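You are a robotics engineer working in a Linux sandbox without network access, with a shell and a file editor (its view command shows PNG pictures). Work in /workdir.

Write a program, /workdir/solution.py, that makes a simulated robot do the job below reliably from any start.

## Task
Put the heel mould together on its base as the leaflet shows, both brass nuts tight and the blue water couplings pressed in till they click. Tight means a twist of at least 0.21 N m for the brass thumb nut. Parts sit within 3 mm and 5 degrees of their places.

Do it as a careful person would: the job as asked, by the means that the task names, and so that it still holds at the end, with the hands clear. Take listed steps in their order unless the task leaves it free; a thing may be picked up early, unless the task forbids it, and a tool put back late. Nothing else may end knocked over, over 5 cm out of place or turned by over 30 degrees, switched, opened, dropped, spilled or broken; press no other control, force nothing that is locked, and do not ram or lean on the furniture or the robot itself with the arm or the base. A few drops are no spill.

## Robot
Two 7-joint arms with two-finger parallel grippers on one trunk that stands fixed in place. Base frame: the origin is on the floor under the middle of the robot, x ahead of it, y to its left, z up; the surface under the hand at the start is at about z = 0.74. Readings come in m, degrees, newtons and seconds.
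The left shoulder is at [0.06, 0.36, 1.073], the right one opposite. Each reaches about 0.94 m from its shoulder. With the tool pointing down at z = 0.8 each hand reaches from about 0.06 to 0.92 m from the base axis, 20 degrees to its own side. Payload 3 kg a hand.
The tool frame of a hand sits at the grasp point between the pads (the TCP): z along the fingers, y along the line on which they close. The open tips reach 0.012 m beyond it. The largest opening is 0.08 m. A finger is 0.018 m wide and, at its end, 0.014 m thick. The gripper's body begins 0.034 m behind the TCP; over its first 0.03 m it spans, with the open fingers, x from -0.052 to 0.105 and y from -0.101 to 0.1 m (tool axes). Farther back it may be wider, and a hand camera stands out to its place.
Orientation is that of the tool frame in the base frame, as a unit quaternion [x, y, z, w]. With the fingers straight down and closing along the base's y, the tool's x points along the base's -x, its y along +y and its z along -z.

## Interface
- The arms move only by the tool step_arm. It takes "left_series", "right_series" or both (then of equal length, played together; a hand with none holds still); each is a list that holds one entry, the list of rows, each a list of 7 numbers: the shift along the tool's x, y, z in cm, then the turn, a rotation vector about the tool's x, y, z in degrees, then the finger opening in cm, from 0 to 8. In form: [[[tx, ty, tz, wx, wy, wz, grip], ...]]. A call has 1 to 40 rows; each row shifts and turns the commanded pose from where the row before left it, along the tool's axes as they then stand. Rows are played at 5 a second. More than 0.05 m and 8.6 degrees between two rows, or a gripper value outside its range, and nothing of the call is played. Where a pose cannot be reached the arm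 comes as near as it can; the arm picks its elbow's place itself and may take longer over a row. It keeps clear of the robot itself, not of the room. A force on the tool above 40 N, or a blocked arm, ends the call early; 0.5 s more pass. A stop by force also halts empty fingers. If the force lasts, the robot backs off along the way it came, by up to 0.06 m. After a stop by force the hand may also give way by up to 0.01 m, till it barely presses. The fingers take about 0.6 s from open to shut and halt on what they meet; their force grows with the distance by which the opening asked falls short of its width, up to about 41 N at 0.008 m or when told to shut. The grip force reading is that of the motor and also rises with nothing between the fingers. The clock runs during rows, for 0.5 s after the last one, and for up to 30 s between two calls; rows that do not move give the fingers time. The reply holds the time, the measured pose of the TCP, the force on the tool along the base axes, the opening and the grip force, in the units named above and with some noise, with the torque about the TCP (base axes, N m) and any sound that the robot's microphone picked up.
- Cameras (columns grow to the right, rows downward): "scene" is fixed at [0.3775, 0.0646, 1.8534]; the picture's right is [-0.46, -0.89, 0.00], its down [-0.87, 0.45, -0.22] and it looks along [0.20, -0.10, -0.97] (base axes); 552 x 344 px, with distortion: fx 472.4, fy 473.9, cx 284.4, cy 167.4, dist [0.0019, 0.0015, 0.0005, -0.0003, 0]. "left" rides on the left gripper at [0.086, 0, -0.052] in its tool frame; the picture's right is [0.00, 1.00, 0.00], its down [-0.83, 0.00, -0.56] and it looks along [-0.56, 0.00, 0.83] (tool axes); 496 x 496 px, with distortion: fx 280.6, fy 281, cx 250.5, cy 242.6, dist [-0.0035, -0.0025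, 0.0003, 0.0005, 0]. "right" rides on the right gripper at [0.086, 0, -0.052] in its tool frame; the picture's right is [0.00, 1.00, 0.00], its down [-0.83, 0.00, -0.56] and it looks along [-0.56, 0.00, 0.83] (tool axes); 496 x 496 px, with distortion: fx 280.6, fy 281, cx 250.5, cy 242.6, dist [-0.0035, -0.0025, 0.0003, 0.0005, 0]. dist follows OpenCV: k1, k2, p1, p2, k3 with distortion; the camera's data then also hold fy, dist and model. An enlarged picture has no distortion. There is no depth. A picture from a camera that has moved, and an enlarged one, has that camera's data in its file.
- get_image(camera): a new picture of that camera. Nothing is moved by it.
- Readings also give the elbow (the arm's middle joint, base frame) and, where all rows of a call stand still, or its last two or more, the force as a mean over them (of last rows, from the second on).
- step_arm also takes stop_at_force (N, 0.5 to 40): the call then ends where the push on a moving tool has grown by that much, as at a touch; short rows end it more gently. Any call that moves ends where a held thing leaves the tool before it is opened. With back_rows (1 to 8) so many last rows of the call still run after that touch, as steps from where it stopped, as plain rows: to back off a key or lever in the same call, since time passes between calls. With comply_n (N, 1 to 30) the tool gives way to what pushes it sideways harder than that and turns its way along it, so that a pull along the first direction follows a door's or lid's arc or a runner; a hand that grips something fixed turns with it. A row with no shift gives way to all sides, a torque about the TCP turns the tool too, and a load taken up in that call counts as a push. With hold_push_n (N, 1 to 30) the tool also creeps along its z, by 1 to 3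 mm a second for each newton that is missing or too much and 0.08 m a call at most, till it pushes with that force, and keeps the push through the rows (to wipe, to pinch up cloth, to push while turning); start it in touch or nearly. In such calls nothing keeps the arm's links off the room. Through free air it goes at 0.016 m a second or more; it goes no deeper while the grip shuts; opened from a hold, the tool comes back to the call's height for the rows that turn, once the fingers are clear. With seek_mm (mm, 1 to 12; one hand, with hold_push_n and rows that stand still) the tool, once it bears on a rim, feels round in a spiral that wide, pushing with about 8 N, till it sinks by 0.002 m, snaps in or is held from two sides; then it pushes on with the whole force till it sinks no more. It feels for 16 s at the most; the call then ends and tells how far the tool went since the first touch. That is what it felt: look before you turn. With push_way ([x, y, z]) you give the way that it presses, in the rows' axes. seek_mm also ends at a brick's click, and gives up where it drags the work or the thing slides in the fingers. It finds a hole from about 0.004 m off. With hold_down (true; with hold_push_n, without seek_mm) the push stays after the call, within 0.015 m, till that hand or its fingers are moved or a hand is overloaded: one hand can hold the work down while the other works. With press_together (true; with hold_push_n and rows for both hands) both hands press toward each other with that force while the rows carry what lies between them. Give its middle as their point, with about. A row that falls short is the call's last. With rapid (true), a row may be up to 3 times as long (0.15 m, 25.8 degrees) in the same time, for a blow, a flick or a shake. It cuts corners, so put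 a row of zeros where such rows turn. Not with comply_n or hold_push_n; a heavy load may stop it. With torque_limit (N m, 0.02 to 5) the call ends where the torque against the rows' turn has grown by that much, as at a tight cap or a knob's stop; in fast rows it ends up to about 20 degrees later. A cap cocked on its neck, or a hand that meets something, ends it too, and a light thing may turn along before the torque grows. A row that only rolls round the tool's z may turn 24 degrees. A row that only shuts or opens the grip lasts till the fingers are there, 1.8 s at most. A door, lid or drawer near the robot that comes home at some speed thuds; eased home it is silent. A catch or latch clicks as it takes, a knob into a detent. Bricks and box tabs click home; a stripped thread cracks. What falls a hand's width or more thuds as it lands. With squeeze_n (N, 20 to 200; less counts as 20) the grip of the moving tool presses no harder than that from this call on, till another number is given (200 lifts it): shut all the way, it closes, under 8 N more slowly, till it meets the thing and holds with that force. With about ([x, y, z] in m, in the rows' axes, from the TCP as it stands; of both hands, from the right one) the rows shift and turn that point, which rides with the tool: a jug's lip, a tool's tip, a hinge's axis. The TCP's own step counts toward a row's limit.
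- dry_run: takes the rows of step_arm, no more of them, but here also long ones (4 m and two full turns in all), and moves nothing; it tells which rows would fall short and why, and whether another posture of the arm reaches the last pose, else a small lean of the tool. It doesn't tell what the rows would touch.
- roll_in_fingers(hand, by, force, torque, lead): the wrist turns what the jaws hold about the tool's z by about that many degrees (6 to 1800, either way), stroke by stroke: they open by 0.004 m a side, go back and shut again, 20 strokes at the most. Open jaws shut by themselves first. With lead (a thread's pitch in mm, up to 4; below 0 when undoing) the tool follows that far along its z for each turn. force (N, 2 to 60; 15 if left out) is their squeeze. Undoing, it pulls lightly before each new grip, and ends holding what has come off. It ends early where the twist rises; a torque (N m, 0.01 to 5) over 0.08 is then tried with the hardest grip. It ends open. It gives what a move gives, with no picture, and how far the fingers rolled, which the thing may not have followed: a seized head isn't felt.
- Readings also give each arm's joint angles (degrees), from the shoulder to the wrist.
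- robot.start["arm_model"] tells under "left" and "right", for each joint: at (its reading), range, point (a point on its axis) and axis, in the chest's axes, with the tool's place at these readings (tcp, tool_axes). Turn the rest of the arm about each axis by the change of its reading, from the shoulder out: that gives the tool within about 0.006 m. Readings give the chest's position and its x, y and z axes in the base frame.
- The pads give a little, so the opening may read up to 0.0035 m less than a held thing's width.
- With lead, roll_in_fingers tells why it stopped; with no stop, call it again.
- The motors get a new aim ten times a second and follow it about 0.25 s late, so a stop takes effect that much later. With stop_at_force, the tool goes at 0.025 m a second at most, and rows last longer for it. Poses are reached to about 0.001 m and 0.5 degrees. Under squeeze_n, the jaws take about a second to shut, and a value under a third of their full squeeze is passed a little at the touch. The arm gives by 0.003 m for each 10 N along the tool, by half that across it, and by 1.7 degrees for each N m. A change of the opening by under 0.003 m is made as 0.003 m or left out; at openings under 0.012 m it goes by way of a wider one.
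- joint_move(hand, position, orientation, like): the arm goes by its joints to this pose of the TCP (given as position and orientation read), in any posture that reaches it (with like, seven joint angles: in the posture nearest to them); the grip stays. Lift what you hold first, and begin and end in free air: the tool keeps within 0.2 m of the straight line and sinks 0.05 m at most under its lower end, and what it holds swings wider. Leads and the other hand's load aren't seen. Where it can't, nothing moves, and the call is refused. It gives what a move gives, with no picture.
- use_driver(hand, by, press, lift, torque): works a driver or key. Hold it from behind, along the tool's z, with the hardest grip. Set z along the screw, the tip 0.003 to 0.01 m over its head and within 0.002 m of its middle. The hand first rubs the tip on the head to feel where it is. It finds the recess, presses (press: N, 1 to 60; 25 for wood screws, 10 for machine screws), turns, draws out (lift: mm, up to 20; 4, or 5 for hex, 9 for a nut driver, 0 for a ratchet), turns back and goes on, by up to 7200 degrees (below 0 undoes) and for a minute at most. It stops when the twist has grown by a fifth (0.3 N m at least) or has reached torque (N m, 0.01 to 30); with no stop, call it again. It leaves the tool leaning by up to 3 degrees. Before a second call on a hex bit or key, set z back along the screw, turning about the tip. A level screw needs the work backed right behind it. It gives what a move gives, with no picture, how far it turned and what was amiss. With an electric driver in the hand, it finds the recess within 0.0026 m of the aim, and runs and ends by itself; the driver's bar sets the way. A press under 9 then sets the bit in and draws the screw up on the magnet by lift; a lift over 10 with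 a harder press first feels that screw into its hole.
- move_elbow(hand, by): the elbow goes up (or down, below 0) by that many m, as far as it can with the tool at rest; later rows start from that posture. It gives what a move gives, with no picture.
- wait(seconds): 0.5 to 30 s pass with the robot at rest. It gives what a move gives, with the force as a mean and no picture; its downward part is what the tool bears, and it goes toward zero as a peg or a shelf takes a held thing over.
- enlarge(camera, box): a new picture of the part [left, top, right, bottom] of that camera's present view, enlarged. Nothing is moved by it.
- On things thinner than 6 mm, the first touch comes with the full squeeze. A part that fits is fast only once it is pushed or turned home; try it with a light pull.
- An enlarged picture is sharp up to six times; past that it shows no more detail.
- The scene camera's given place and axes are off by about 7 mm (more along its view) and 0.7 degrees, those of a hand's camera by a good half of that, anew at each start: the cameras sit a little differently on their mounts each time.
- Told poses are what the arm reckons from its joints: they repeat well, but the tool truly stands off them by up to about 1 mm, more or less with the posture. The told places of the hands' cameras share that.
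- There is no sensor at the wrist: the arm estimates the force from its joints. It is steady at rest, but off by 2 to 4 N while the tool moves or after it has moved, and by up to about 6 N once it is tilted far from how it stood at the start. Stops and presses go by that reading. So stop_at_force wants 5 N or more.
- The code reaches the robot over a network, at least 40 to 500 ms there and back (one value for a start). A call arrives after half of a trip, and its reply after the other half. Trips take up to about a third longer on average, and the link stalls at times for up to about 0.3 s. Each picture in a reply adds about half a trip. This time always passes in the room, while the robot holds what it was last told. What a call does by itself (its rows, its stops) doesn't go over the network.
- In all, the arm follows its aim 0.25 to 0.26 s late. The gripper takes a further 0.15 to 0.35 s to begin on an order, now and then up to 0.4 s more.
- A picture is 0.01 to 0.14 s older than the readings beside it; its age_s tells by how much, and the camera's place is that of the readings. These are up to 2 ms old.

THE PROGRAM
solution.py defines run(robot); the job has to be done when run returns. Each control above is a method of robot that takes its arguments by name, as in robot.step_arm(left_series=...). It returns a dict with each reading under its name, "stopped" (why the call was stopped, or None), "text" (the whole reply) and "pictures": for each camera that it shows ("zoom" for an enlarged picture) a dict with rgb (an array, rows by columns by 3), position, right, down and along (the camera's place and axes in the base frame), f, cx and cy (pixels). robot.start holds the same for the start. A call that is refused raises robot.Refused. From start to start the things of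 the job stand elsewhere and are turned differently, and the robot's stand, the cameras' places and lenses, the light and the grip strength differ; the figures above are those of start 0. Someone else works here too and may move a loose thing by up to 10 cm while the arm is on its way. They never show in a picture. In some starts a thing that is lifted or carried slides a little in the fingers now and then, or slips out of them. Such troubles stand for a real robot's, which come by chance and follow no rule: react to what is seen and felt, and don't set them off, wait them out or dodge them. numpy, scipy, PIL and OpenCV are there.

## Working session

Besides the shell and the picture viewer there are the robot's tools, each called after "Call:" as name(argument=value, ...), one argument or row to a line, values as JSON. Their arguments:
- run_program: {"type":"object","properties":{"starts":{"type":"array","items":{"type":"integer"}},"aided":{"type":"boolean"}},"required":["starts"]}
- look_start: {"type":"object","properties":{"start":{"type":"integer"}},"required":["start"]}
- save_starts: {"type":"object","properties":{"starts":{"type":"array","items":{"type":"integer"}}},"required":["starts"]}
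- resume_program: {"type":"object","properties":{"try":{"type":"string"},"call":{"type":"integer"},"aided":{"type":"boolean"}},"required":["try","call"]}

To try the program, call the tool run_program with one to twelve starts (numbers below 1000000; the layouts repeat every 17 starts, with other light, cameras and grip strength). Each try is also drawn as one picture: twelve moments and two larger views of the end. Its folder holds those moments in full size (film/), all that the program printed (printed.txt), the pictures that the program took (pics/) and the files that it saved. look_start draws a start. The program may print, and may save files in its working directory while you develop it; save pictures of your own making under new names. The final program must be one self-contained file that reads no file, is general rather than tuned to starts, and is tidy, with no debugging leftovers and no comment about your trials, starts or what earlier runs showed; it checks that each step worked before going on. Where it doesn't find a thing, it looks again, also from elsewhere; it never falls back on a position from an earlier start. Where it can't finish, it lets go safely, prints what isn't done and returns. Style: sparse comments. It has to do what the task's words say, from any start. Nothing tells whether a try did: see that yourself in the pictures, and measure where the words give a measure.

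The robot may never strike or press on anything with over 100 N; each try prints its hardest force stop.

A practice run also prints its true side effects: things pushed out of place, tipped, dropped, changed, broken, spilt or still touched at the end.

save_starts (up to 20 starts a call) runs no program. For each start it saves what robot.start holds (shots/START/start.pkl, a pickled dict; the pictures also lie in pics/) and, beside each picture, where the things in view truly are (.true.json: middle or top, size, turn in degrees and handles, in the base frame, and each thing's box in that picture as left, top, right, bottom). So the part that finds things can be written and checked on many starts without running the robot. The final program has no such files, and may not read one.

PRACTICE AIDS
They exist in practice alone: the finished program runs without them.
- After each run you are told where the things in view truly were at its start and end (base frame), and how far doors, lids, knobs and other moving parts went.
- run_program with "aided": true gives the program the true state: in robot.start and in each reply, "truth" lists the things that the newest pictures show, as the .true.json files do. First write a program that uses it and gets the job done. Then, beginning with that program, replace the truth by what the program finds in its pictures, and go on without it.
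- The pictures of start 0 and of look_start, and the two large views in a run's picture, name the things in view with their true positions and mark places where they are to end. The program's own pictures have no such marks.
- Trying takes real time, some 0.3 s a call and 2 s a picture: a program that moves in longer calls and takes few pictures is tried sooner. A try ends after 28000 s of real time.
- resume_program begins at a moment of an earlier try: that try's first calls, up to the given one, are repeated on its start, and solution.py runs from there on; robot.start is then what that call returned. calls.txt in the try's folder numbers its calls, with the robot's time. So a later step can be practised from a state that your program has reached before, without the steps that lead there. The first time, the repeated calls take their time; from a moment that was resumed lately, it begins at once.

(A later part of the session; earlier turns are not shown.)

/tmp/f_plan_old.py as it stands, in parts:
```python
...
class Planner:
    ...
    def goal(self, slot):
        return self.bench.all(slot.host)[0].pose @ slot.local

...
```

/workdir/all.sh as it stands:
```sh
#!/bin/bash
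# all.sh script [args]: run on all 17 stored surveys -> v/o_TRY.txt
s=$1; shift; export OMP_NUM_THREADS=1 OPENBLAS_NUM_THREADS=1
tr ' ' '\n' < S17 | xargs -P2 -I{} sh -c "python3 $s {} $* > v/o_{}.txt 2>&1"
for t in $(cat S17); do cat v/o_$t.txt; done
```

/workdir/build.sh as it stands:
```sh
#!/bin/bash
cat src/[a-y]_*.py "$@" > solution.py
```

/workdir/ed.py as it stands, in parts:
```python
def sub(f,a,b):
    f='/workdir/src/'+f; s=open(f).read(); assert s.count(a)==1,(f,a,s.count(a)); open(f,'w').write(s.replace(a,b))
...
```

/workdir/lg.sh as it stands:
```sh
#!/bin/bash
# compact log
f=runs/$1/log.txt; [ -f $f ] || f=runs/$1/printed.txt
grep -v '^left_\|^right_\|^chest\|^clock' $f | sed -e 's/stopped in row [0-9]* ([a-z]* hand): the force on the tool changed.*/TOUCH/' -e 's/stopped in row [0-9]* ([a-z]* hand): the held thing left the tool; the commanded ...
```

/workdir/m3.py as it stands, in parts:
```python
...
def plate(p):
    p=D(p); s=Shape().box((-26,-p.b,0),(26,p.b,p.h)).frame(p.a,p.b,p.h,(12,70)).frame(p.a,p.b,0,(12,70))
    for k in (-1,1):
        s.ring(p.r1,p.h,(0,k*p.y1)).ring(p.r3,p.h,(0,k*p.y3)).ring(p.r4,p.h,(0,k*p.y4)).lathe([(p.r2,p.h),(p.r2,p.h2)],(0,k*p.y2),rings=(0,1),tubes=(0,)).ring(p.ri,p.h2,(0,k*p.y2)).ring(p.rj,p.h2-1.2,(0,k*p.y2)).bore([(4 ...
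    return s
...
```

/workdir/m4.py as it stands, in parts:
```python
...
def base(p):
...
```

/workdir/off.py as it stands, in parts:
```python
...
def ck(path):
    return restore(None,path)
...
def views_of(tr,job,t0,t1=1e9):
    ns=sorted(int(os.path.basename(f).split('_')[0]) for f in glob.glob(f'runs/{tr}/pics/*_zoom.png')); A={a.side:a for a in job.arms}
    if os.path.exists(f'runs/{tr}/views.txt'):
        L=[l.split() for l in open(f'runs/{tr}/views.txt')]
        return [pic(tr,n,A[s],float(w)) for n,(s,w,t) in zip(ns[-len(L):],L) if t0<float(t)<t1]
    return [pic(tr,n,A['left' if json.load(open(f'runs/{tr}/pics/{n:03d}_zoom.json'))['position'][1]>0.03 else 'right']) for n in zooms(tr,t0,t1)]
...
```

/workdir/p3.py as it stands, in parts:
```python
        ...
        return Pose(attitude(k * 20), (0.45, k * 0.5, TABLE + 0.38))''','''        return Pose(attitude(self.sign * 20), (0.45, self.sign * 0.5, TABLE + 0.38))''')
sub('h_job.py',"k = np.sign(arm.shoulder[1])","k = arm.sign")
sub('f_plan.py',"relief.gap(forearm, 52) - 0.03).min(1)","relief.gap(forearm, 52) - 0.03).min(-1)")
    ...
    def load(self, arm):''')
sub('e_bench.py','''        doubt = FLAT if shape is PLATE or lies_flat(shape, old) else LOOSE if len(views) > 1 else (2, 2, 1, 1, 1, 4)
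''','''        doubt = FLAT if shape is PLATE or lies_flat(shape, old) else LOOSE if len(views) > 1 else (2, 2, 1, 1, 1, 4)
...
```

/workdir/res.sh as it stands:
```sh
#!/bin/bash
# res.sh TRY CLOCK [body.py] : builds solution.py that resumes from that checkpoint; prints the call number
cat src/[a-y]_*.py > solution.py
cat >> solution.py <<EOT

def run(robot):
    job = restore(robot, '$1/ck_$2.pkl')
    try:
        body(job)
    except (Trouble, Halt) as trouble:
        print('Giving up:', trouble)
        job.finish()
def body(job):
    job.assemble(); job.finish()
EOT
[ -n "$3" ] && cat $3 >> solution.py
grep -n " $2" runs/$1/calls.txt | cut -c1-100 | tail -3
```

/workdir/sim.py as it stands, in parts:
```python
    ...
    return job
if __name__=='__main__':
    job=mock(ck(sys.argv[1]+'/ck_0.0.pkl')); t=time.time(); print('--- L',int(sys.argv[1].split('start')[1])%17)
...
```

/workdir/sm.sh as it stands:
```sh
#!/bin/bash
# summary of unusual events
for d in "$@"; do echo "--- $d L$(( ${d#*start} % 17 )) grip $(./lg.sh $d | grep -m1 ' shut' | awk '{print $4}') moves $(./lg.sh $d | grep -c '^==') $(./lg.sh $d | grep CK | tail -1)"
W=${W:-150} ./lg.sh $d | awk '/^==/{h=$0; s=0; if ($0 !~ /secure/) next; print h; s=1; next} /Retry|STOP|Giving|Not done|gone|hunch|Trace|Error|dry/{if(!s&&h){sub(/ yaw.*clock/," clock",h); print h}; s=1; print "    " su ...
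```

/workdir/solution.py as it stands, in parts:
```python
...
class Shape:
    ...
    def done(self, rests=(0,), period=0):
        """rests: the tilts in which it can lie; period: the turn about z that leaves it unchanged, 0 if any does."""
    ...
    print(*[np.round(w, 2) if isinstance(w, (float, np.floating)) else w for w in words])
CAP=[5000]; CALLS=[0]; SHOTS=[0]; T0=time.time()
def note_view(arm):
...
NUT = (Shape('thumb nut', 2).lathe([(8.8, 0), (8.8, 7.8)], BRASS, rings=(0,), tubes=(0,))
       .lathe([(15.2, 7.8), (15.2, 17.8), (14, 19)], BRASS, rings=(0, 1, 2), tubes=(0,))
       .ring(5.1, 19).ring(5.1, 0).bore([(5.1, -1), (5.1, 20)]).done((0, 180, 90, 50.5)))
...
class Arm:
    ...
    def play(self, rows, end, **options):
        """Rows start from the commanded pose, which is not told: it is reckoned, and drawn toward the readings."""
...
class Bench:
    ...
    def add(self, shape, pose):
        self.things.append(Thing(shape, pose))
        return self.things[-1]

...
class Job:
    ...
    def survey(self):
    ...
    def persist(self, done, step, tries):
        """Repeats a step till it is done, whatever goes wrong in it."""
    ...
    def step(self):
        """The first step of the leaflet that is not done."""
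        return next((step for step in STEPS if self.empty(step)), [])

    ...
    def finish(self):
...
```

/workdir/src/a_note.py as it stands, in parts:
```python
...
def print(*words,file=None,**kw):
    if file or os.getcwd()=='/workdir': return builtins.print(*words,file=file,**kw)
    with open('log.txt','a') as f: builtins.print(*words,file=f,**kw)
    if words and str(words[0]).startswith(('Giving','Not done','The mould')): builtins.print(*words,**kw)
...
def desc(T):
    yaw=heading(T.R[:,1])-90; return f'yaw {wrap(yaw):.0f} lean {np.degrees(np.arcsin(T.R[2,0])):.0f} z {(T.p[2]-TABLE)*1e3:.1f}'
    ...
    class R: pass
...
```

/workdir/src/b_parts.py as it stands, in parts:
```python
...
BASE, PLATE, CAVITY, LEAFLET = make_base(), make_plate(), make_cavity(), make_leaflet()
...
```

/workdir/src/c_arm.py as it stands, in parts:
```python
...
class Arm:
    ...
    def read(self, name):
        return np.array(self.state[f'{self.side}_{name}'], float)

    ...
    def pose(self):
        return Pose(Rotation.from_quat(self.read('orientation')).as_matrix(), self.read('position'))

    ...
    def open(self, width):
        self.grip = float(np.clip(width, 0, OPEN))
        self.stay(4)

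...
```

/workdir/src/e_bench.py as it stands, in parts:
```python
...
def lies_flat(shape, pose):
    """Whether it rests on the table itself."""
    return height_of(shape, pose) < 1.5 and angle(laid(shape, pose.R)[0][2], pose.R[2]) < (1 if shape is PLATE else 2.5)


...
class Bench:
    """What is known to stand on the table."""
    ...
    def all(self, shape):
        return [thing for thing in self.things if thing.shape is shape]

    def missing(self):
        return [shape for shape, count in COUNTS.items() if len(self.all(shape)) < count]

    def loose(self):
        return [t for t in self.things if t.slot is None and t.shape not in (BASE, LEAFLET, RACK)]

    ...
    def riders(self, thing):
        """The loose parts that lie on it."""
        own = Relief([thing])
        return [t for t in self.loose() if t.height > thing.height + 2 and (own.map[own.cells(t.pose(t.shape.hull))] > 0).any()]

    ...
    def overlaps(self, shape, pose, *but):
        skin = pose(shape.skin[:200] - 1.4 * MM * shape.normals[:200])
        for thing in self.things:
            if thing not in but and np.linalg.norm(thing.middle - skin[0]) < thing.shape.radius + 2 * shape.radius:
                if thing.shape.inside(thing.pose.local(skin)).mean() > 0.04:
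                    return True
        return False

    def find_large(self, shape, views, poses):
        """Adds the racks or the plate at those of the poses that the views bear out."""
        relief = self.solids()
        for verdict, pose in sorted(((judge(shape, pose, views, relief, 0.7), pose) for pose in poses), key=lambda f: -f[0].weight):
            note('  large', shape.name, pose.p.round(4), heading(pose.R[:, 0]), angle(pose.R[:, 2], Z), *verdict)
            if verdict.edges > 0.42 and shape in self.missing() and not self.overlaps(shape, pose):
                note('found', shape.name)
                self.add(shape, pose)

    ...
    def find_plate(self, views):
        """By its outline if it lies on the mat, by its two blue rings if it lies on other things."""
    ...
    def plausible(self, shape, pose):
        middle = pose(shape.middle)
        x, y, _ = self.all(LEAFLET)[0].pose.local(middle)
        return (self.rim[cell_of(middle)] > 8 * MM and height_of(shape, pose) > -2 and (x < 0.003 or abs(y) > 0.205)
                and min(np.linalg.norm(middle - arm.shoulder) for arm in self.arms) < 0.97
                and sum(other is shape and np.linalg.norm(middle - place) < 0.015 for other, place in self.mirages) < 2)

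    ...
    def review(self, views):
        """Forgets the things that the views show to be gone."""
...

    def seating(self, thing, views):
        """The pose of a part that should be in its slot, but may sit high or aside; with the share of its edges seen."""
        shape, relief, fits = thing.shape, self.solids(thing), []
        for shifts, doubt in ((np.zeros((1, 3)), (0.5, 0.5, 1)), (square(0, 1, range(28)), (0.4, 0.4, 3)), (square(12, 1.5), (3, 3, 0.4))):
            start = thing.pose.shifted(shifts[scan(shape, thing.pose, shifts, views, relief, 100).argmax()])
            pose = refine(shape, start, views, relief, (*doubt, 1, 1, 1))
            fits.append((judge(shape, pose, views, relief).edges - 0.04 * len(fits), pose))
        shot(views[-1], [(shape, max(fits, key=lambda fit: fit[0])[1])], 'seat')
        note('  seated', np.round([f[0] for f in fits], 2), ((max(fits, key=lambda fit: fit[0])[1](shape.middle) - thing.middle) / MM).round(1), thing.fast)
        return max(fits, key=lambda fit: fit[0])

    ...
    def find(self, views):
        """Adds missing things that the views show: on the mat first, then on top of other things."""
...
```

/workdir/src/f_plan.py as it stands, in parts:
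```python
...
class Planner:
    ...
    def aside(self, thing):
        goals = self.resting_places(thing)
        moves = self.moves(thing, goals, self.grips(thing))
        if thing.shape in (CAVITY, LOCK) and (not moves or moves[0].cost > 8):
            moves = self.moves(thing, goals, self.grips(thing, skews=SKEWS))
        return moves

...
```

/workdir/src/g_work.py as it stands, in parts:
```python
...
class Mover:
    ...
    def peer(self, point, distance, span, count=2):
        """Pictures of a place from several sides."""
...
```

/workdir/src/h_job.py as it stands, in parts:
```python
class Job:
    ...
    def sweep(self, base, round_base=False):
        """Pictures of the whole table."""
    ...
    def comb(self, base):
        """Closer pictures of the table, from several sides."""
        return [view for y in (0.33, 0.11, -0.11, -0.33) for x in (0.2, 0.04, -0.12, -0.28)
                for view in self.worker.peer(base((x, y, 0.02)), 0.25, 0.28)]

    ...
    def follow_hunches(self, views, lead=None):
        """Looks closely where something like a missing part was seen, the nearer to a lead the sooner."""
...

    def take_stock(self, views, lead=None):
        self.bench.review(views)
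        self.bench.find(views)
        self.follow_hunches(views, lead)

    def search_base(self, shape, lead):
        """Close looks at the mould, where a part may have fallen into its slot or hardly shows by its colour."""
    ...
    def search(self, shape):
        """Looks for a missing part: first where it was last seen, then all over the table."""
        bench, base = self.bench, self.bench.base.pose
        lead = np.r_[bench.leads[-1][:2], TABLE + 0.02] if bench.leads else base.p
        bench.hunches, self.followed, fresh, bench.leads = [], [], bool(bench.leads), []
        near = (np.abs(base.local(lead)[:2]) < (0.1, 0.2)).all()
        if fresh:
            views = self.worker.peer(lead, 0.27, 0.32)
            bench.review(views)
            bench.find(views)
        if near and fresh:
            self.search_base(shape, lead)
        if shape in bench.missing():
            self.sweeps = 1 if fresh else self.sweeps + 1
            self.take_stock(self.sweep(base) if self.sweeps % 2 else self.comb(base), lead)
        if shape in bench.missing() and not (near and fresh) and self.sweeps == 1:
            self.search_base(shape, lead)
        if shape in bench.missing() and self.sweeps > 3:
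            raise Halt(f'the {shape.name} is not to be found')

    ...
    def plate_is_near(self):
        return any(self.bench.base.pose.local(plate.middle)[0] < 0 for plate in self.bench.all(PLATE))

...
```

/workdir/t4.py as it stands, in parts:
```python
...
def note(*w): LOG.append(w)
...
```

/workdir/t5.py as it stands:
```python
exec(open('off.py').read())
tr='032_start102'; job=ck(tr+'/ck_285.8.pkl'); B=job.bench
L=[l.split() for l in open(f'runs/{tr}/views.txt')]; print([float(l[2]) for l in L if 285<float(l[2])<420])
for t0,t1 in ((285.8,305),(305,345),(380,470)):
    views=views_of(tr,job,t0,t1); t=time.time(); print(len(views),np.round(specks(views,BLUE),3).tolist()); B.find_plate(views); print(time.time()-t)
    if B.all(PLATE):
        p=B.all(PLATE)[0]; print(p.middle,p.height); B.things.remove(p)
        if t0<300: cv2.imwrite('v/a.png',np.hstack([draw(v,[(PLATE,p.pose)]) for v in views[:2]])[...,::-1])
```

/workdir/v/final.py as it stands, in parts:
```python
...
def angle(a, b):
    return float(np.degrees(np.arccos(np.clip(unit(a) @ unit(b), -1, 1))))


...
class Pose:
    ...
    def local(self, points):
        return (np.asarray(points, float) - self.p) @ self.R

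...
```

```bash
cd /workdir; cp -r src src_v7; cat > /tmp/e.py <<'EOF'
from ed import *
sub('e_bench.py', """            if verdict.edges > 0.42 and shape in self.missing() and not self.overlaps(shape, pose):
                note('found', shape.name)""", """            free = self.plausible(shape, pose) and not self.overlaps(shape, pose, *self.loose())
            if verdict.good and shape in self.missing() and free:
                note('found', shape.name)""")
sub('e_bench.py', """    def seating(self, thing, views):""", """    def update(self, views):
        \"\"\"A plate that is not accounted for would hide things and be mistaken for others, so it comes first.\"\"\"
        self.find_plate(views)
        if PLATE not in self.missing():
            self.review(views)
            self.find(views)

    def seating(self, thing, views):""")
sub('h_job.py', """    def take_stock(self, views, lead=None):
        self.bench.review(views)
        self.bench.find(views)
        self.follow_hunches(views, lead)

""", "")
sub('h_job.py', """            views = self.worker.peer(lead, 0.27, 0.32)
            bench.review(views)
            bench.find(views)
        if near and fresh:
            self.search_base(shape, lead)
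""", """            bench.update(self.worker.peer(lead, 0.27, 0.32))
        if near and fresh and PLATE not in bench.missing():
            self.search_base(shape, lead)
""")
sub('h_job.py', """            self.take_stock(self.sweep(base) if self.sweeps % 2 else self.comb(base), lead)
        if shape in bench.missing() and not (near and fresh) and self.sweeps == 1:
""", """            views = self.sweep(base) if self.sweeps % 2 else self.comb(base)
            bench.update(views)
            self.follow_hunches(views, lead)
        if shape in bench.missing() and PLATE not in bench.missing() and not (near and fresh) and self.sweeps == 1:
""")
sub('h_job.py', """        return any(self.bench.base.pose.local(plate.middle)[0] < 0 for plate in self.bench.all(PLATE))""",
"""        return any(self.bench.base.pose.local(p.middle)[0] < 0 and lies_flat(PLATE, p.pose) for p in self.bench.all(PLATE))""")
EOF
python3 /tmp/e.py 2>&1 || PYTHONPATH=. python3 /tmp/e.py; python3 t5.py 2>&1 | cut -c1-200; cat t4.py
```

```text
[290.4, 300.5, 310.0, 316.8, 330.0, 342.1, 348.1, 358.8, 399.3, 411.9]
2 [[0.536, -0.14, 0.788], [0.496, -0.02, 0.768], [0.536, -0.194, 0.752]]
  large cover plate [ 0.5134 -0.082   0.7663] -162.61 13.58 0.85 0.99 24.94
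found cover plate
  large cover plate [ 0.619  -0.0042  0.74  ] -0.19 0.0 0.77 0.5 2.29
  large cover plate [ 0.5328 -0.0866  0.7404] 22.97 0.02 0.24 0.69 -3.51
  large cover plate [ 0.8135 -0.7506  0.7401] 0.14 0.01 0.29 0.21 -6.52
  large cover plate [ 0.5232 -0.3128  0.74  ] 160.12 0.02 0.14 0.54 -6.64
  large cover plate [ 0.5619 -0.2266  0.74  ] 152.16 0.0 0.13 0.47 -8.46
  large cover plate [ 0.6373 -0.525   0.74  ] 89.58 0.0 0.14 0.12 -19.81
1.8871181011199951
[ 0.51437177 -0.0804487   0.77410516] 0.0
4 [[0.532, -0.14, 0.788], [0.494, -0.02, 0.772]]
  large cover plate [ 0.5129 -0.0816  0.7669] -162.57 14.42 0.86 0.98 17.55
found cover plate
  large cover plate [ 0.4663 -0.083   0.7401] 1.93 0.02 0.13 0.8 -3.43
  large cover plate [ 0.4716 -0.2614  0.74  ] -2.74 0.0 0.11 0.72 -3.92
  large cover plate [ 0.4661 -0.1841  0.7399] 0.41 0.0 0.11 0.75 -4.6
  large cover plate [ 0.6164 -0.0149  0.74  ] -0.02 0.01 0.08 0.08 -6.93
2.3720438480377197
[ 0.51405987 -0.07992813  0.77461761] 0.0
15 [[0.508, 0.164, 0.752], [0.494, -0.018, 0.772]]
  large cover plate [0.8552 0.0752 0.7402] -0.3 0.02 0.76 0.98 13.23
  large cover plate [ 0.8516 -0.0663  0.74  ] 0.03 0.0 0.45 0.99 4.79
  large cover plate [0.9894 0.0752 0.74  ] 0.66 0.01 0.73 0.7 4.2
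  large cover plate [0.8648 0.3944 0.7401] 90.57 0.02 0.15 0.96 -0.43
  large cover plate [0.6166 0.0145 0.7398] 0.43 0.04 0.5 0.07 -2.57
  large cover plate [0.9828 0.5094 0.74  ] 0.02 0.0 0.06 0.95 -4.03
5.6000494956970215
exec(open('off.py').read())
import resource
tr=sys.argv[1]; L=int(tr.split('start')[1])%17
LOG=[]; _n=note
def note(*w): LOG.append(w)
t=time.time(); job,views,base=replay(tr); W=job.bench; W.map_table(views)
W.base=W.add(BASE,calibrate(views,base))
W.add(LEAFLET,settle(LEAFLET,W.base.pose.shifted(X*.193),views,W.solids(),30,(-3,0,3)))
W.find(views); W.map_clutter(views); save_job(job,f'runs/{tr}/x')
key={'cover plate':'cover plate','core pin':'core pin','cavity block':'cavity','locking block':'locking','seat core':'seat core','guide pillar':'pillar','thumb nut':'thumb nut','sprue bush':'sprue','water coupling':'coupling'}
miss=[(n,c) for c,n in truth_of(L).items() if any(k in n for k in key.values()) and not any(key.get(x.shape.name,'@') in n and np.linalg.norm(x.middle-c)<.006 for x in W.things)]
weak=[(w[1],np.round(w[2],3).tolist(),round(w[6],1)) for w in LOG if w[0]=='found' and len(w)>8 and w[6]<3.5]
print(L,tr,len(views),f'{time.time()-t:.0f}s {resource.getrusage(0).ru_maxrss//1024}MB','missing',[s.name for s in W.missing()],'unmatched',miss,'weak',weak,'hunches',[(round(h[0],1),h[1].name,h[2].round(3).tolist()) for h in W.hunches if h[1] in W.missing()])
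if len(sys.argv)>2:
    for w in LOG:
        if sys.argv[2] in str(w): _n(*w)
```

```bash
cd /workdir; cat S17; time ./all.sh t4.py 2>&1 | cut -c1-220
```

```text
025_start68 024_start69 024_start70 025_start37 025_start38 025_start39 025_start40 024_start58 024_start59 024_start60 024_start61 024_start62 024_start63 024_start64 025_start65 024_start66 025_start67
0 025_start68 40 42s 367MB missing [] unmatched [] weak [] hunches []
1 024_start69 40 45s 376MB missing [] unmatched [] weak [] hunches []
2 024_start70 36 40s 358MB missing [] unmatched [] weak [] hunches []
3 025_start37 40 47s 370MB missing [] unmatched [] weak [] hunches []
4 025_start38 40 45s 377MB missing [] unmatched [] weak [] hunches []
5 025_start39 40 42s 366MB missing [] unmatched [] weak [] hunches []
6 025_start40 40 55s 366MB missing [] unmatched [] weak [('thumb nut', [0.46, 0.058, 0.749], np.float64(3.3))] hunches []
7 024_start58 40 46s 367MB missing [] unmatched [] weak [] hunches []
8 024_start59 40 50s 374MB missing [] unmatched [] weak [] hunches []
9 024_start60 40 48s 370MB missing [] unmatched [] weak [] hunches []
10 024_start61 40 43s 378MB missing [] unmatched [] weak [] hunches []
11 024_start62 40 44s 366MB missing [] unmatched [] weak [] hunches []
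12 024_start63 40 41s 373MB missing [] unmatched [] weak [] hunches []
13 024_start64 40 41s 371MB missing [] unmatched [] weak [] hunches []
14 025_start65 40 45s 370MB missing [] unmatched [] weak [] hunches []
15 024_start66 40 52s 366MB missing [] unmatched [] weak [] hunches []
16 025_start67 40 39s 370MB missing [] unmatched [] weak [] hunches []
real	6m42.008s
user	12m45.752s
sys	0m7.294s
```

```bash
cd /workdir
cat > t12.py <<'EOF'
exec(open('sim.py').read().replace("if __name__=='__main__'","if 0"))
tr='032_start102'; job=ck(tr+'/ck_285.8.pkl'); B=job.bench
_n=note
def note(*w):
    if w[0] in ('found','gone'): _n(*w)
views=views_of(tr,job,285.8,305); t=time.time(); B.update(views); print(time.time()-t,[s.name for s in B.missing()],B.leads); B.leads=[]
p=B.all(PLATE)[0]; print(p.middle,p.height,lies_flat(PLATE,p.pose),[r.shape.name for r in B.riders(p)])
for m in job.planner.aside(p)[:3]: print(m.cost,m.arm.side,desc(m.grasp),m.held.p.round(3),m.goal.pose.p.round(3),angle(m.goal.pose.R[:,2],Z),angle(m.goal.settled.R[:,2],Z))
print(time.time()-t)
EOF
python3 t12.py 2>&1 | cut -c1-200; ./res.sh 032_start102 285.8
```

```text
found cover plate
gone cavity block [ 0.55  -0.226  0.766]
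gone thumb nut [ 0.432 -0.034  0.749]
gone core pin [0.514 0.005 0.758]
found cavity block [ 0.517  -0.24    0.7659] 0 0.7 0.99 8.81 0.0 0
found cavity block [ 0.517  -0.24    0.7659] 0 0.7 0.99 8.81 0.0 0
found thumb nut [ 0.4005 -0.058   0.7495] 0 0.53 0.95 4.76 0.0 0
7.014792442321777 ['core pin'] [array([ 0.53463184, -0.10956417,  0.87169986]), array([ 0.55008709, -0.22561602,  0.76575812]), array([ 0.43171408, -0.03399363,  0.74897146]), array([0.51446833, 0.004
[ 0.51437177 -0.0804487   0.77410516] 0.0 False []
5.162082865158277 left yaw -73 lean 0 z 41.4 [-0.001  0.     0.015] [ 0.354 -0.294  0.74 ] 0.0 0.0
5.213240932319752 left yaw -73 lean 0 z 41.4 [-0.001  0.     0.015] [ 0.354 -0.294  0.74 ] 0.0 0.0
6.183935854355055 left yaw -73 lean 0 z 41.4 [-0.001  0.     0.015] [ 0.354 -0.222  0.74 ] 0.0 0.0
18.525349855422974
162:162 285.8 s step_arm
```

Call:
resume_program(
  try="032_start102",
  call=162,
)

```text
start 102: the program ran to its end; ended at 1982 s after 706 calls; force stops 0; side effects: none; picture: runs/033_start102/film.png
truly, at the start (base frame, m): mould cover plate middle [0.778, 0.012, 0.748], turned -87.0 degrees; core pin middle [0.53, 0.297, 0.758], turned -72.0 degrees; cavity block middle [0.441, 0.255, 0.766], turned -45.0 degrees; cavity block middle [0.607, 0.206, 0.766], turned 114.0 degrees; brass locking block middle [0.701, 0.085, 0.761], turned 149.0 degrees; seat core middle [0.526, -0.12, 0.748], turned -84.0 degrees; guide pillar middle [0.762, 0.305, 0.792], turned -80.0 degrees; copper sprue bush middle [0.545, 0.106, 0.756], turned 67.0 degrees; core pin middle [0.717, -0.061, 0.758], turned -55.0 degrees; cavity block middle [0.55, -0.224, 0.766], turned -36.0 degrees; cavity block middle [0.499, -0.319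, 0.766], turned -139.0 degrees; brass locking block middle [0.701, -0.193, 0.761], turned 58.0 degrees; seat core middle [0.465, -0.203, 0.748], turned 34.0 degrees; guide pillar middle [0.765, -0.275, 0.792], turned -90.0 degrees; copper sprue bush middle [0.803, -0.337, 0.756], turned 126.0 degrees; brass thumb nut middle [0.418, 0.126, 0.749], turned -39.0 degrees
truly, at the end (base frame, m): mould cover plate middle [0.635, 0.005, 0.831], turned -90.0 degrees; core pin middle [0.635, 0.038, 0.764], turned -71.0 degrees; cavity block middle [0.635, -0.041, 0.786], turned -90.0 degrees; cavity block middle [0.635, -0.012, 0.786], turned 90.0 degrees; brass locking block middle [0.635, -0.063, 0.781], turned 90.0 degrees; seat core middle [0.634, -0.027, 0.815], turned -84.0 degrees; guide pillar middle [0.635, 0.101, 0.794], turned 135.0 degrees; copper sprue bush middle [0.635, 0.037, 0.832], turned 8.0 degrees; core pin middle [0.635, -0.027, 0.764], turned -52.0 degrees; cavity block middle [0.635, 0.023, 0.786], turned -90.0 degrees; cavity block middle [0.635, 0.052, 0.786], turned 90.0 degrees; brass locking block middle [0.635, 0.073, 0.781], turned -90.0 degrees; guide pillar middle [0.635, -0.091, 0.794], turned -61.0 degrees; copper sprue bush middle [0.635, -0.027, 0.832], turned 111.0 degrees; brass thumb nut middle [0.635, -0.123, 0.845], turned 128.0 degrees; water coupling middle [0.635, -0.059, 0.846], turned -121.0 degrees
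The mould is assembled.
```

```bash
cd /workdir; N=60 ./sm.sh 033_start102; ./lg.sh 033_start102 | grep -v '  large\|  no \|review' | head -70; ./lg.sh 033_start102 | grep -A14 'to water coupling' | head -50
```

```text
--- 033_start102 L0 grip 33.3 moves 29 CK ck_1976.0.pkl real 2017
    gone cavity block [0.55 -0.226 0.766]
    gone thumb nut [0.432 -0.034 0.749]
    gone core pin [0.514 0.005 0.758]
== core pin [0.491 0.008 0.748] to [0.491 0.004 0.742] left 7.4 clock 472.2
     STOP SLIP 0.0 [0.491 0.003 0.786] 
    Retrying: the core pin slipped out
== water coupling [0.507 0.162 0.749] to [0.448 -0.017 0.749] left 5.04 clock 1838.1
     STOP SLIP 0.0 [0.456 0.013 0.83 ] 
    Retrying: the water coupling slipped out
== secure water coupling at +64 mm 1.2 0
 large cover plate [0.5134 -0.0822 0.7662] -162.6 13.56 0.85 0.99 24.88
found cover plate
 large cover plate [0.6205 -0.0042 0.74 ] 0.41 0.0 0.79 0.5 2.48
 large cover plate [0.5312 -0.0823 0.7401] 22.98 0.01 0.23 0.67 -4.15
 large cover plate [0.8131 -0.7509 0.74 ] -0.19 0.01 0.29 0.21 -6.33
 large cover plate [0.5122 -0.3224 0.7399] 164.6 0.0 0.15 0.52 -7.05
 large cover plate [0.552 -0.2313 0.74 ] 152.66 0.0 0.13 0.48 -8.8
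 large cover plate [0.632 -0.5104 0.74 ] 94.72 0.01 0.18 0.12 -17.76
gone cavity block [0.55 -0.226 0.766]
gone thumb nut [0.432 -0.034 0.749]
gone core pin [0.514 0.005 0.758]
found cavity block [0.517 -0.2399 0.7658] 0 0.73 0.99 9.16 0.0 0
found cavity block [0.517 -0.2399 0.7658] 0 0.73 0.99 9.16 0.0 0
 no cavity block [0.5263 -0.504 0.7659] 0 0.26 0.5 -3.92 0.26 0
 no cavity block [0.5413 -0.4078 0.766 ] 0 0.24 0.5 -4.35 0.3 0
found thumb nut [0.4006 -0.0583 0.7495] 0 0.54 0.96 4.93 0.0 0
 no thumb nut [0.5448 -0.4209 0.7495] 0 0.35 0.23 -4.55 0.22 0
 no core pin [0.5267 -0.2051 0.758 ] 0 0.27 0.71 -0.54 0.18 0
 no core pin [0.5569 -0.1196 0.758 ] 0 0.12 0.88 -1.02 0.91 0
 no core pin [0.5587 -0.1291 0.758 ] 0 0.1 0.9 -1.1 0.84 0
 no core pin [0.5024 -0.2939 0.7949] 88 0.43 0.82 0.9 0.26 1
 no core pin [0.5017 -0.2952 0.7919] 87 0.42 0.76 0.73 0.19 1
 no core pin [0.5029 -0.2618 0.8016] 92 0.57 0.51 0.35 0.37 1
 no core pin [0.574 -0.238 0.748] 89 0.0 0.5 -0.5 0.42 1
 no core pin [0.588 -0.282 0.748] 89 0.0 0.5 -0.5 0.22 1
 no core pin [0.4184 -0.0019 0.758 ] 0 0.29 0.47 -2.02 0.13 0
 no core pin [0.4321 -0.0076 0.7766] 94 0.52 0.8 1.95 0.04 1
 no core pin [0.5311 -0.0377 0.749 ] 89 0.25 0.94 0.17 0.4 1
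 no core pin [0.4527 -0.0177 0.7863] 91 0.43 0.68 0.06 0.02 1
 no core pin [0.5131 -0.0261 0.7893] 91 0.4 0.34 -2.56 0.38 1
 no core pin [0.4098 -0.0033 0.758 ] 0 0.16 0.47 -3.76 0.24 1
CK ck_332.1.pkl real 254
== cover plate [0.514 -0.081 0.774] to [0.354 -0.294 0.74 ] left 5.16 yaw -73 lean 0 z 41.2 > yaw -72 lean 9 z 15.2 clock 332.1
 s001 confirm 0.86 0.99 22.41 1.64 0.37
 lower [-0.5 0.9 0.1] [2.1 -0.6 2.3] None 
 shut 51.8 52.0 33.3
 s002 in hand 0.91 1 [0. 0.5 0. ] [0. -0.3 -0. ]
 lower [-0. 0.5 0.2] [0.2 -0.1 0. ] None 
 s003 confirm 0.87 0.99 22.89 0.74 0.03
CK ck_379.9.pkl real 305
 no core pin [0.3792 0.0224 0.7581] 0 0.28 0.75 -0.28 0.27 0
found core pin [0.3741 0.0246 0.7481] 89 0.6 0.92 4.58 0.15 1
CK ck_390.7.pkl real 316
== core pin [0.53 0.297 0.758] to core pin at +32 mm left 2.37 yaw -30 lean 0 z 29.4 > yaw -30 lean 0 z 35.4 clock 390.7
 s004 confirm 0.9 0.95 9.47 0.48 0.01
 lower [-0.2 -0.1 -1.1] [0. 0.4 3.6] None 
 shut 14.6 15.8 32.9
 rim -0.14 0.07 0.22 0.0
 s005 in hand 0.91 1 [-0. 0.7 0.9] [-0.1 -0.2 -0. ]
 s006 host 0.7 [0.2 0.6 -0.1]
 lower [-0.1 0. -0.9] [0.9 2.3 2.4] None 
 lower [0.1 -0.1 0.1] [0.9 2.2 1.4] None 
 s007 seated [0.88 0.83 0.81] [0. 0.7 -0.5] True
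CK ck_437.1.pkl real 358
== core pin [0.374 0.025 0.748] to [0.492 -0.01 0.748] left 19.78 yaw -30 lean 15 z 16.3 > yaw -0 lean 15 z 16.3 clock 437.1
 s008 confirm 0.86 0.86 6.26 1.05 1.7
 lower [-0.3 -0.6 0.9] [0.8 -1.2 1.3] None 
 shut 35.1 36.0 32.7
 s009 in hand 0.92 1 [-0.8 0.1 0.2] [-0.1 0. 0.1]
 lower [0.3 -0.2 -0.6] [1. 0.8 5.3] None 
 s010 confirm 0.86 0.92 7.88 1.23 0.01
CK ck_472.2.pkl real 389
== core pin [0.491 0.008 0.748] to [0.491 0.004 0.742] left 7.4 yaw -90 lean -25 z 16.0 > yaw -105 lean 51 z 17.5 clock 472.2
 s011 confirm 0.94 0.88 9.57 1.04 0.33
 lower [-0.1 -0.3 0.2] [1.5 1.2 1.9] None 
 shut 14.6 15.8 33.0
 STOP SLIP 0.0 [0.491 0.003 0.786] 
Retrying: the core pin slipped out
CK ck_497.6.pkl real 416
 no core pin [0.4934 0.0062 0.758 ] 0 0.32 0.69 -0.26 0.2 0
== water coupling [0.443 0.001 0.749] to water coupling at -64 mm left 4.03 yaw -86 lean 35 z 16.3 > yaw -120 lean -55 z 116.7 clock 1787.7
 elbow left 20.01
 elbow now 1.87 [-0.6 -0.3 0.2]
 s088 confirm 0.86 0.97 9.72 1.18 0.19
 lower [1. -0.2 0. ] [3.5 0.9 2.4] None 
 shut 15.4 17.0 33.0
 s089 in hand 0.89 1 [-0. 0.6 -0.3] [0. -0. -0.]
 s090 host 0.71 [0.4 -0.3 -0.4]
 lower [0.2 -0.2 0.7] [3.6 1.4 3.3] None 
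 lower [0.4 0.6 2.2] [1.9 1.6 11.8] None 
 push [-0.1 -0.3 -4.7] [1.3 0.6 19.3] [-0.28 0.15 -0.38] None 
 HEARD heard: snap 1829.9
 push [0. 0.1 -0.5] [-2.6 2.6 25. ] [-0.25 0.26 -0.41] None heard: snap
 s091 seated [0.83 0.78 0.74] [0.6 -0.2 0.5] True
CK ck_1838.1.pkl real 1892
--
== water coupling [0.443 0. 0.749] to water coupling at +64 mm right 4.04 yaw 86 lean 35 z 16.3 > yaw 120 lean -55 z 116.7 clock 1906.9
 s096 confirm 0.86 0.97 9.71 1.56 0.41
 lower [-1.1 0.6 0.1] [-1.5 0.4 -0.2] None 
 shut 15.9 17.0 33.2
 s097 in hand 0.87 1 [-0.2 0.4 -1.7] [0. -0.1 -0.1]
 s098 host 0.7 [0.8 0.1 -0.3]
 lower [-0.1 -0.1 0.6] [-1.6 -1.4 -0.4] None 
 lower [-0.1 -1.2 1.8] [-2.8 -3.8 1.4] TOUCH
 push [0. -0.2 -4. ] [-8. -7.9 24.4] [0.31 -0.08 0.02] None 
 push [0. 0. 0.] [-2.5 -3.4 25. ] [0.35 -0.11 0.06] None 
 push [-0.1 0. -0.1] [-1. -1.3 24.5] [0.36 -0.16 0.03] None 
 s099 seated [0.83 0.79 0.74] [-0.1 -0.2 1.2] False
CK ck_1958.4.pkl real 1998
== secure water coupling at +64 mm 1.2 0
 lower [0.6 0.2 1.8] [0.6 0.1 3.3] None 
```

View /workdir/runs/033_start102/film.png

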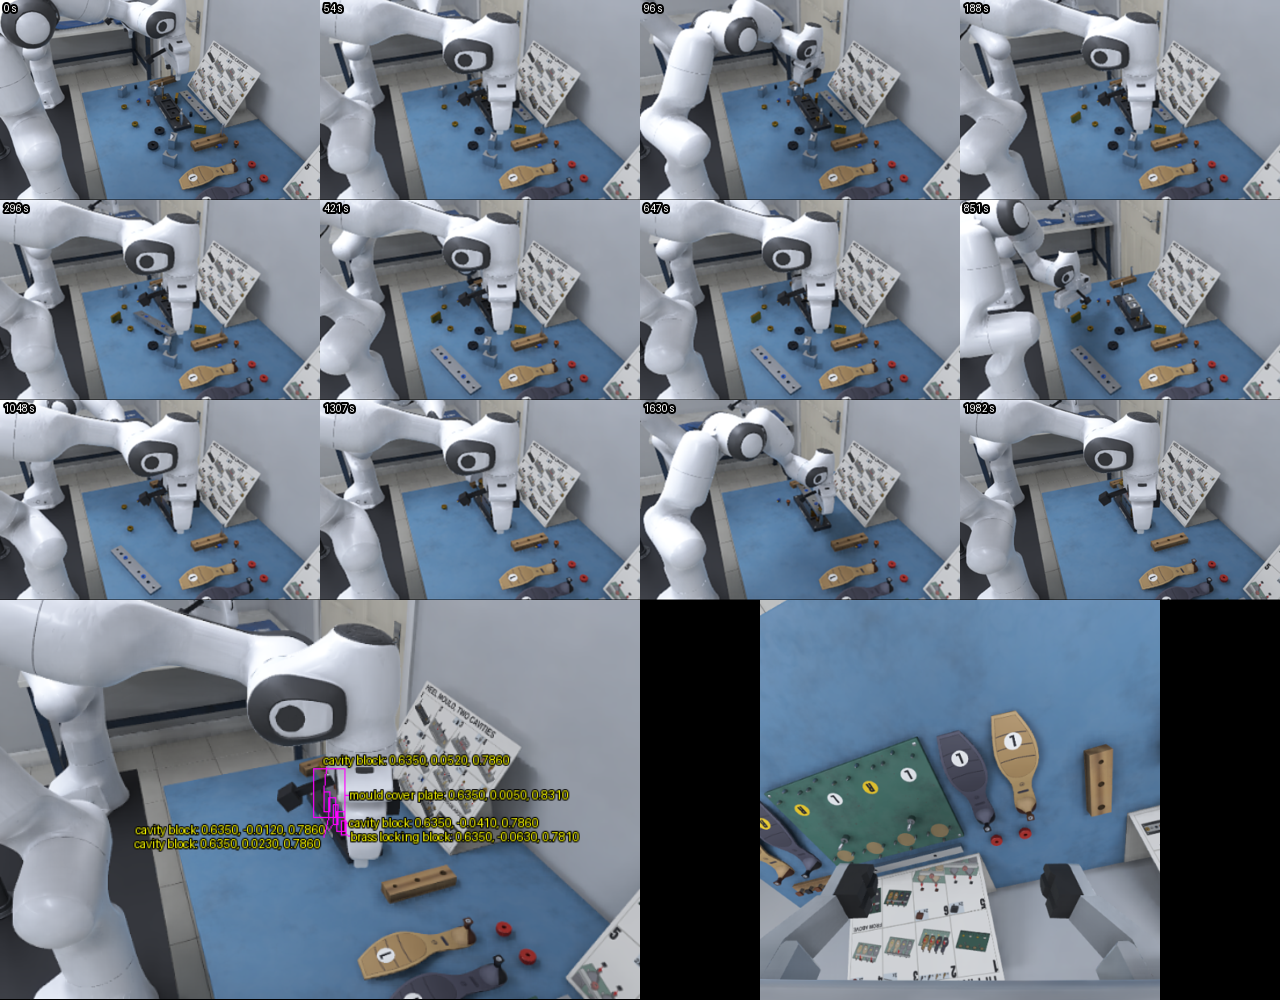

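```bash
cd /workdir; ./lg.sh 033_start102 | tail -12; ./lg.sh 033_start102 | grep -A12 'to sprue' | grep 'push\|seated\|^==' | head -20; grep -i -c . runs/033_start102/printed.txt; tail -5 runs/033_start102/printed.txt | cut -c1-300
```

```text
 push [0. -0.2 -4. ] [-8. -7.9 24.4] [0.31 -0.08 0.02] None 
 push [0. 0. 0.] [-2.5 -3.4 25. ] [0.35 -0.11 0.06] None 
 push [-0.1 0. -0.1] [-1. -1.3 24.5] [0.36 -0.16 0.03] None 
 s099 seated [0.83 0.79 0.74] [-0.1 -0.2 1.2] False
CK ck_1958.4.pkl real 1998
== secure water coupling at +64 mm 1.2 0
 lower [0.6 0.2 1.8] [0.6 0.1 3.3] None 
 HEARD heard: snap 1970.8
 push [0.7 0.1 -1.8] [-8. -4.3 27.1] [0.06 -0.06 -0.15] None heard: snap
 s100 seated [0.77 0.73 0.69] [0.2 -0.4 -1.1] True
CK ck_1976.0.pkl real 2017
The mould is assembled.
== sprue bush [0.802 -0.338 0.756] to sprue bush at +32 mm right 0.14 yaw 75 lean 0 z 33.5 > yaw 60 lean -0 z 108.9 clock 1647.0
 push [0.3 0.2 -8.1] [-2.8 -0.7 18.3] [0.28 -0.18 0.01] None 
 push [-0.1 0.1 -5.8] [-5.7 -2.3 23.9] [0.31 -0.09 -0.02] None 
 push [-0.1 0. -0.2] [-2.1 -0.3 24.5] [0.33 0.06 0. ] None 
 s080 seated [0.89 0.84 0.8 ] [0.8 -0.8 -0.6] True
== sprue bush [0.545 0.106 0.757] to sprue bush at -32 mm left 0.52 yaw 0 lean 0 z 33.5 > yaw -60 lean 0 z 108.9 clock 1691.7
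 push [0.8 -0.9 -7.4] [-3.5 0.8 19.2] [0. 0.03 0.1 ] None 
 push [-0.5 0.1 -4.2] [-4. 3.1 24. ] [-0.26 -0.1 0.07] None 
 push [0. 0. -0.2] [-1.3 1.7 24.1] [-0.24 -0.14 0.04] None 
1
The mould is assembled.
```

```bash
cd /workdir; ls -t e*.py | head -4; cat e8.py | head -60; ls runs | tail -22; for d in runs/032_start*; do echo $d $(./lg.sh ${d#runs/} | grep -B1 '^== cover plate' | grep 'CK' | awk '{print $2}') ; done; ./lg.sh 032_start95 | grep '^== cover'
```

```text
e30.py
ed.py
e8.py
e7.py
def body(job):
    W=job.worker
    for arm,k in zip(job.arms,(1,-1)):
        nut=max(job.bench.all(NUT),key=lambda t:k*t.middle[1])
        g=Pose(attitude(k*30),(*nut.pose.p[:2],TABLE+.1147)); arm.grip=OPEN; W.travel(arm,W.over(g)); arm.open(.04); W.lower(arm,g)
        def spin(n,d,tag,base=0):
            out=[]
            for i in range(n):
                arm.go(arm.aim@Pose(turn(Z,d))); out.append(arm.read('moment')[2]-base)
            print(tag,' '.join(f'{v*100:.0f}' for v in out),f'| mean {np.mean(out):.2f}'); return np.mean(out)
        for rep in range(2):
            arm.open(0); arm.go(arm.aim@Pose(turn(Z,-60))); arm.open(.04); arm.go(g,g)
            r=arm.act('roll_in_fingers',by=400,force=60,torque=.3,lead=1.25); print('roll',r['stopped'],arm.heard,((arm.pose.p-g.p)/MM).round(1),arm.state['clock']); arm.grip=.04
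            arm.go(g,g)
            b=spin(8,-4,'free-'); arm.go(g,g); arm.open(0); spin(20,-2,'undo',b); arm.open(.04); arm.go(g,g)
        r=arm.act('roll_in_fingers',by=400,force=60,torque=.3,lead=1.25); arm.grip=.04; arm.go(g,g)
        b=spin(10,10,'free+'); arm.go(g,g); arm.open(0)
        for rep in range(4):
            spin(12,3,'on',b); print(arm.read('ft_force').round(1),arm.width,((arm.pose.p-g.p)/MM).round(1))
        arm.open(.04); b=spin(8,-1,'free-'); arm.open(0); spin(16,-3,'undo',b); arm.open(.04)
        arm.go(W.over(arm.pose))
028_start84
028_start85
028_start92
029_start86
029_start87
029_start88
029_start89
029_start90
029_start91
029_start93
029_start94
030_start86
031_start86
032_start100
032_start101
032_start102
032_start95
032_start96
032_start97
032_start98
032_start99
033_start102
runs/032_start100 ck_254.2.pkl ck_852.3.pkl
runs/032_start101 ck_215.7.pkl ck_738.5.pkl
runs/032_start102 ck_265.8.pkl
runs/032_start95 ck_241.6.pkl ck_843.5.pkl
runs/032_start96 ck_271.0.pkl ck_855.6.pkl
runs/032_start97 ck_211.5.pkl ck_937.3.pkl
runs/032_start98 ck_1086.7.pkl
runs/032_start99 ck_265.0.pkl ck_864.4.pkl
== cover plate [0.732 -0.021 0.748] to [0.406 -0.348 0.74 ] right 5.62 yaw 90 lean 0 z 16.8 > yaw 30 lean -0 z 16.8 clock 241.6
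== cover plate [0.406 -0.348 0.748] to cover plate right 2.93 yaw 30 lean 0 z 13.8 > yaw 90 lean 0 z 97.4 clock 843.5
```

```bash
cd /workdir; cat > e9.py <<'EOF'


def run(robot):
    import random
    job = Job(robot); W = job.worker; play = Arm.play; done = set()
    def dropping(arm, rows, end, **options):
        if W.held and W.move.thing.shape is PLATE and not options and np.abs(np.array(rows)[:, :2]).sum() > 15:
            key = W.move.goal.slot is None
            if key not in done:
                done.add(key)
                moving = np.flatnonzero(np.linalg.norm(np.array(rows)[:, :2], axis=1) > 0.5)
                k = int(moving[0] + random.uniform(0.05, 0.9) * (moving[-1] - moving[0]))
                rows = rows[:k] + [r[:6] + [7.0] for r in rows[k:k + 1]] + [[0] * 6 + [7.0]] * 3 + [[0] * 6 + [0.0]] * 5
                reply = play(arm, rows, end); arm.aim = arm.pose
                note('INJECT Retry', key, arm.pose.p.round(3), arm.width, arm.state['clock'])
                return reply
        return play(arm, rows, end, **options)
    Arm.play = dropping
    try:
        job.survey()
        job.persist(job.plate_is_near, job.fetch_plate, 25)
        job.persist(lambda: not job.step() or job.step()[0].shape is NUT, job.fill, 120)
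        print('The mould has its plate')
    except (Trouble, Halt) as trouble:
        print('Giving up:', trouble)
    job.finish()
EOF
./build.sh e9.py; sed -i 's/^CAP=\[5000\]/CAP=[2600]/' solution.py; python3 -c "import ast;ast.parse(open('solution.py').read())"
```

```text
(no output)
```

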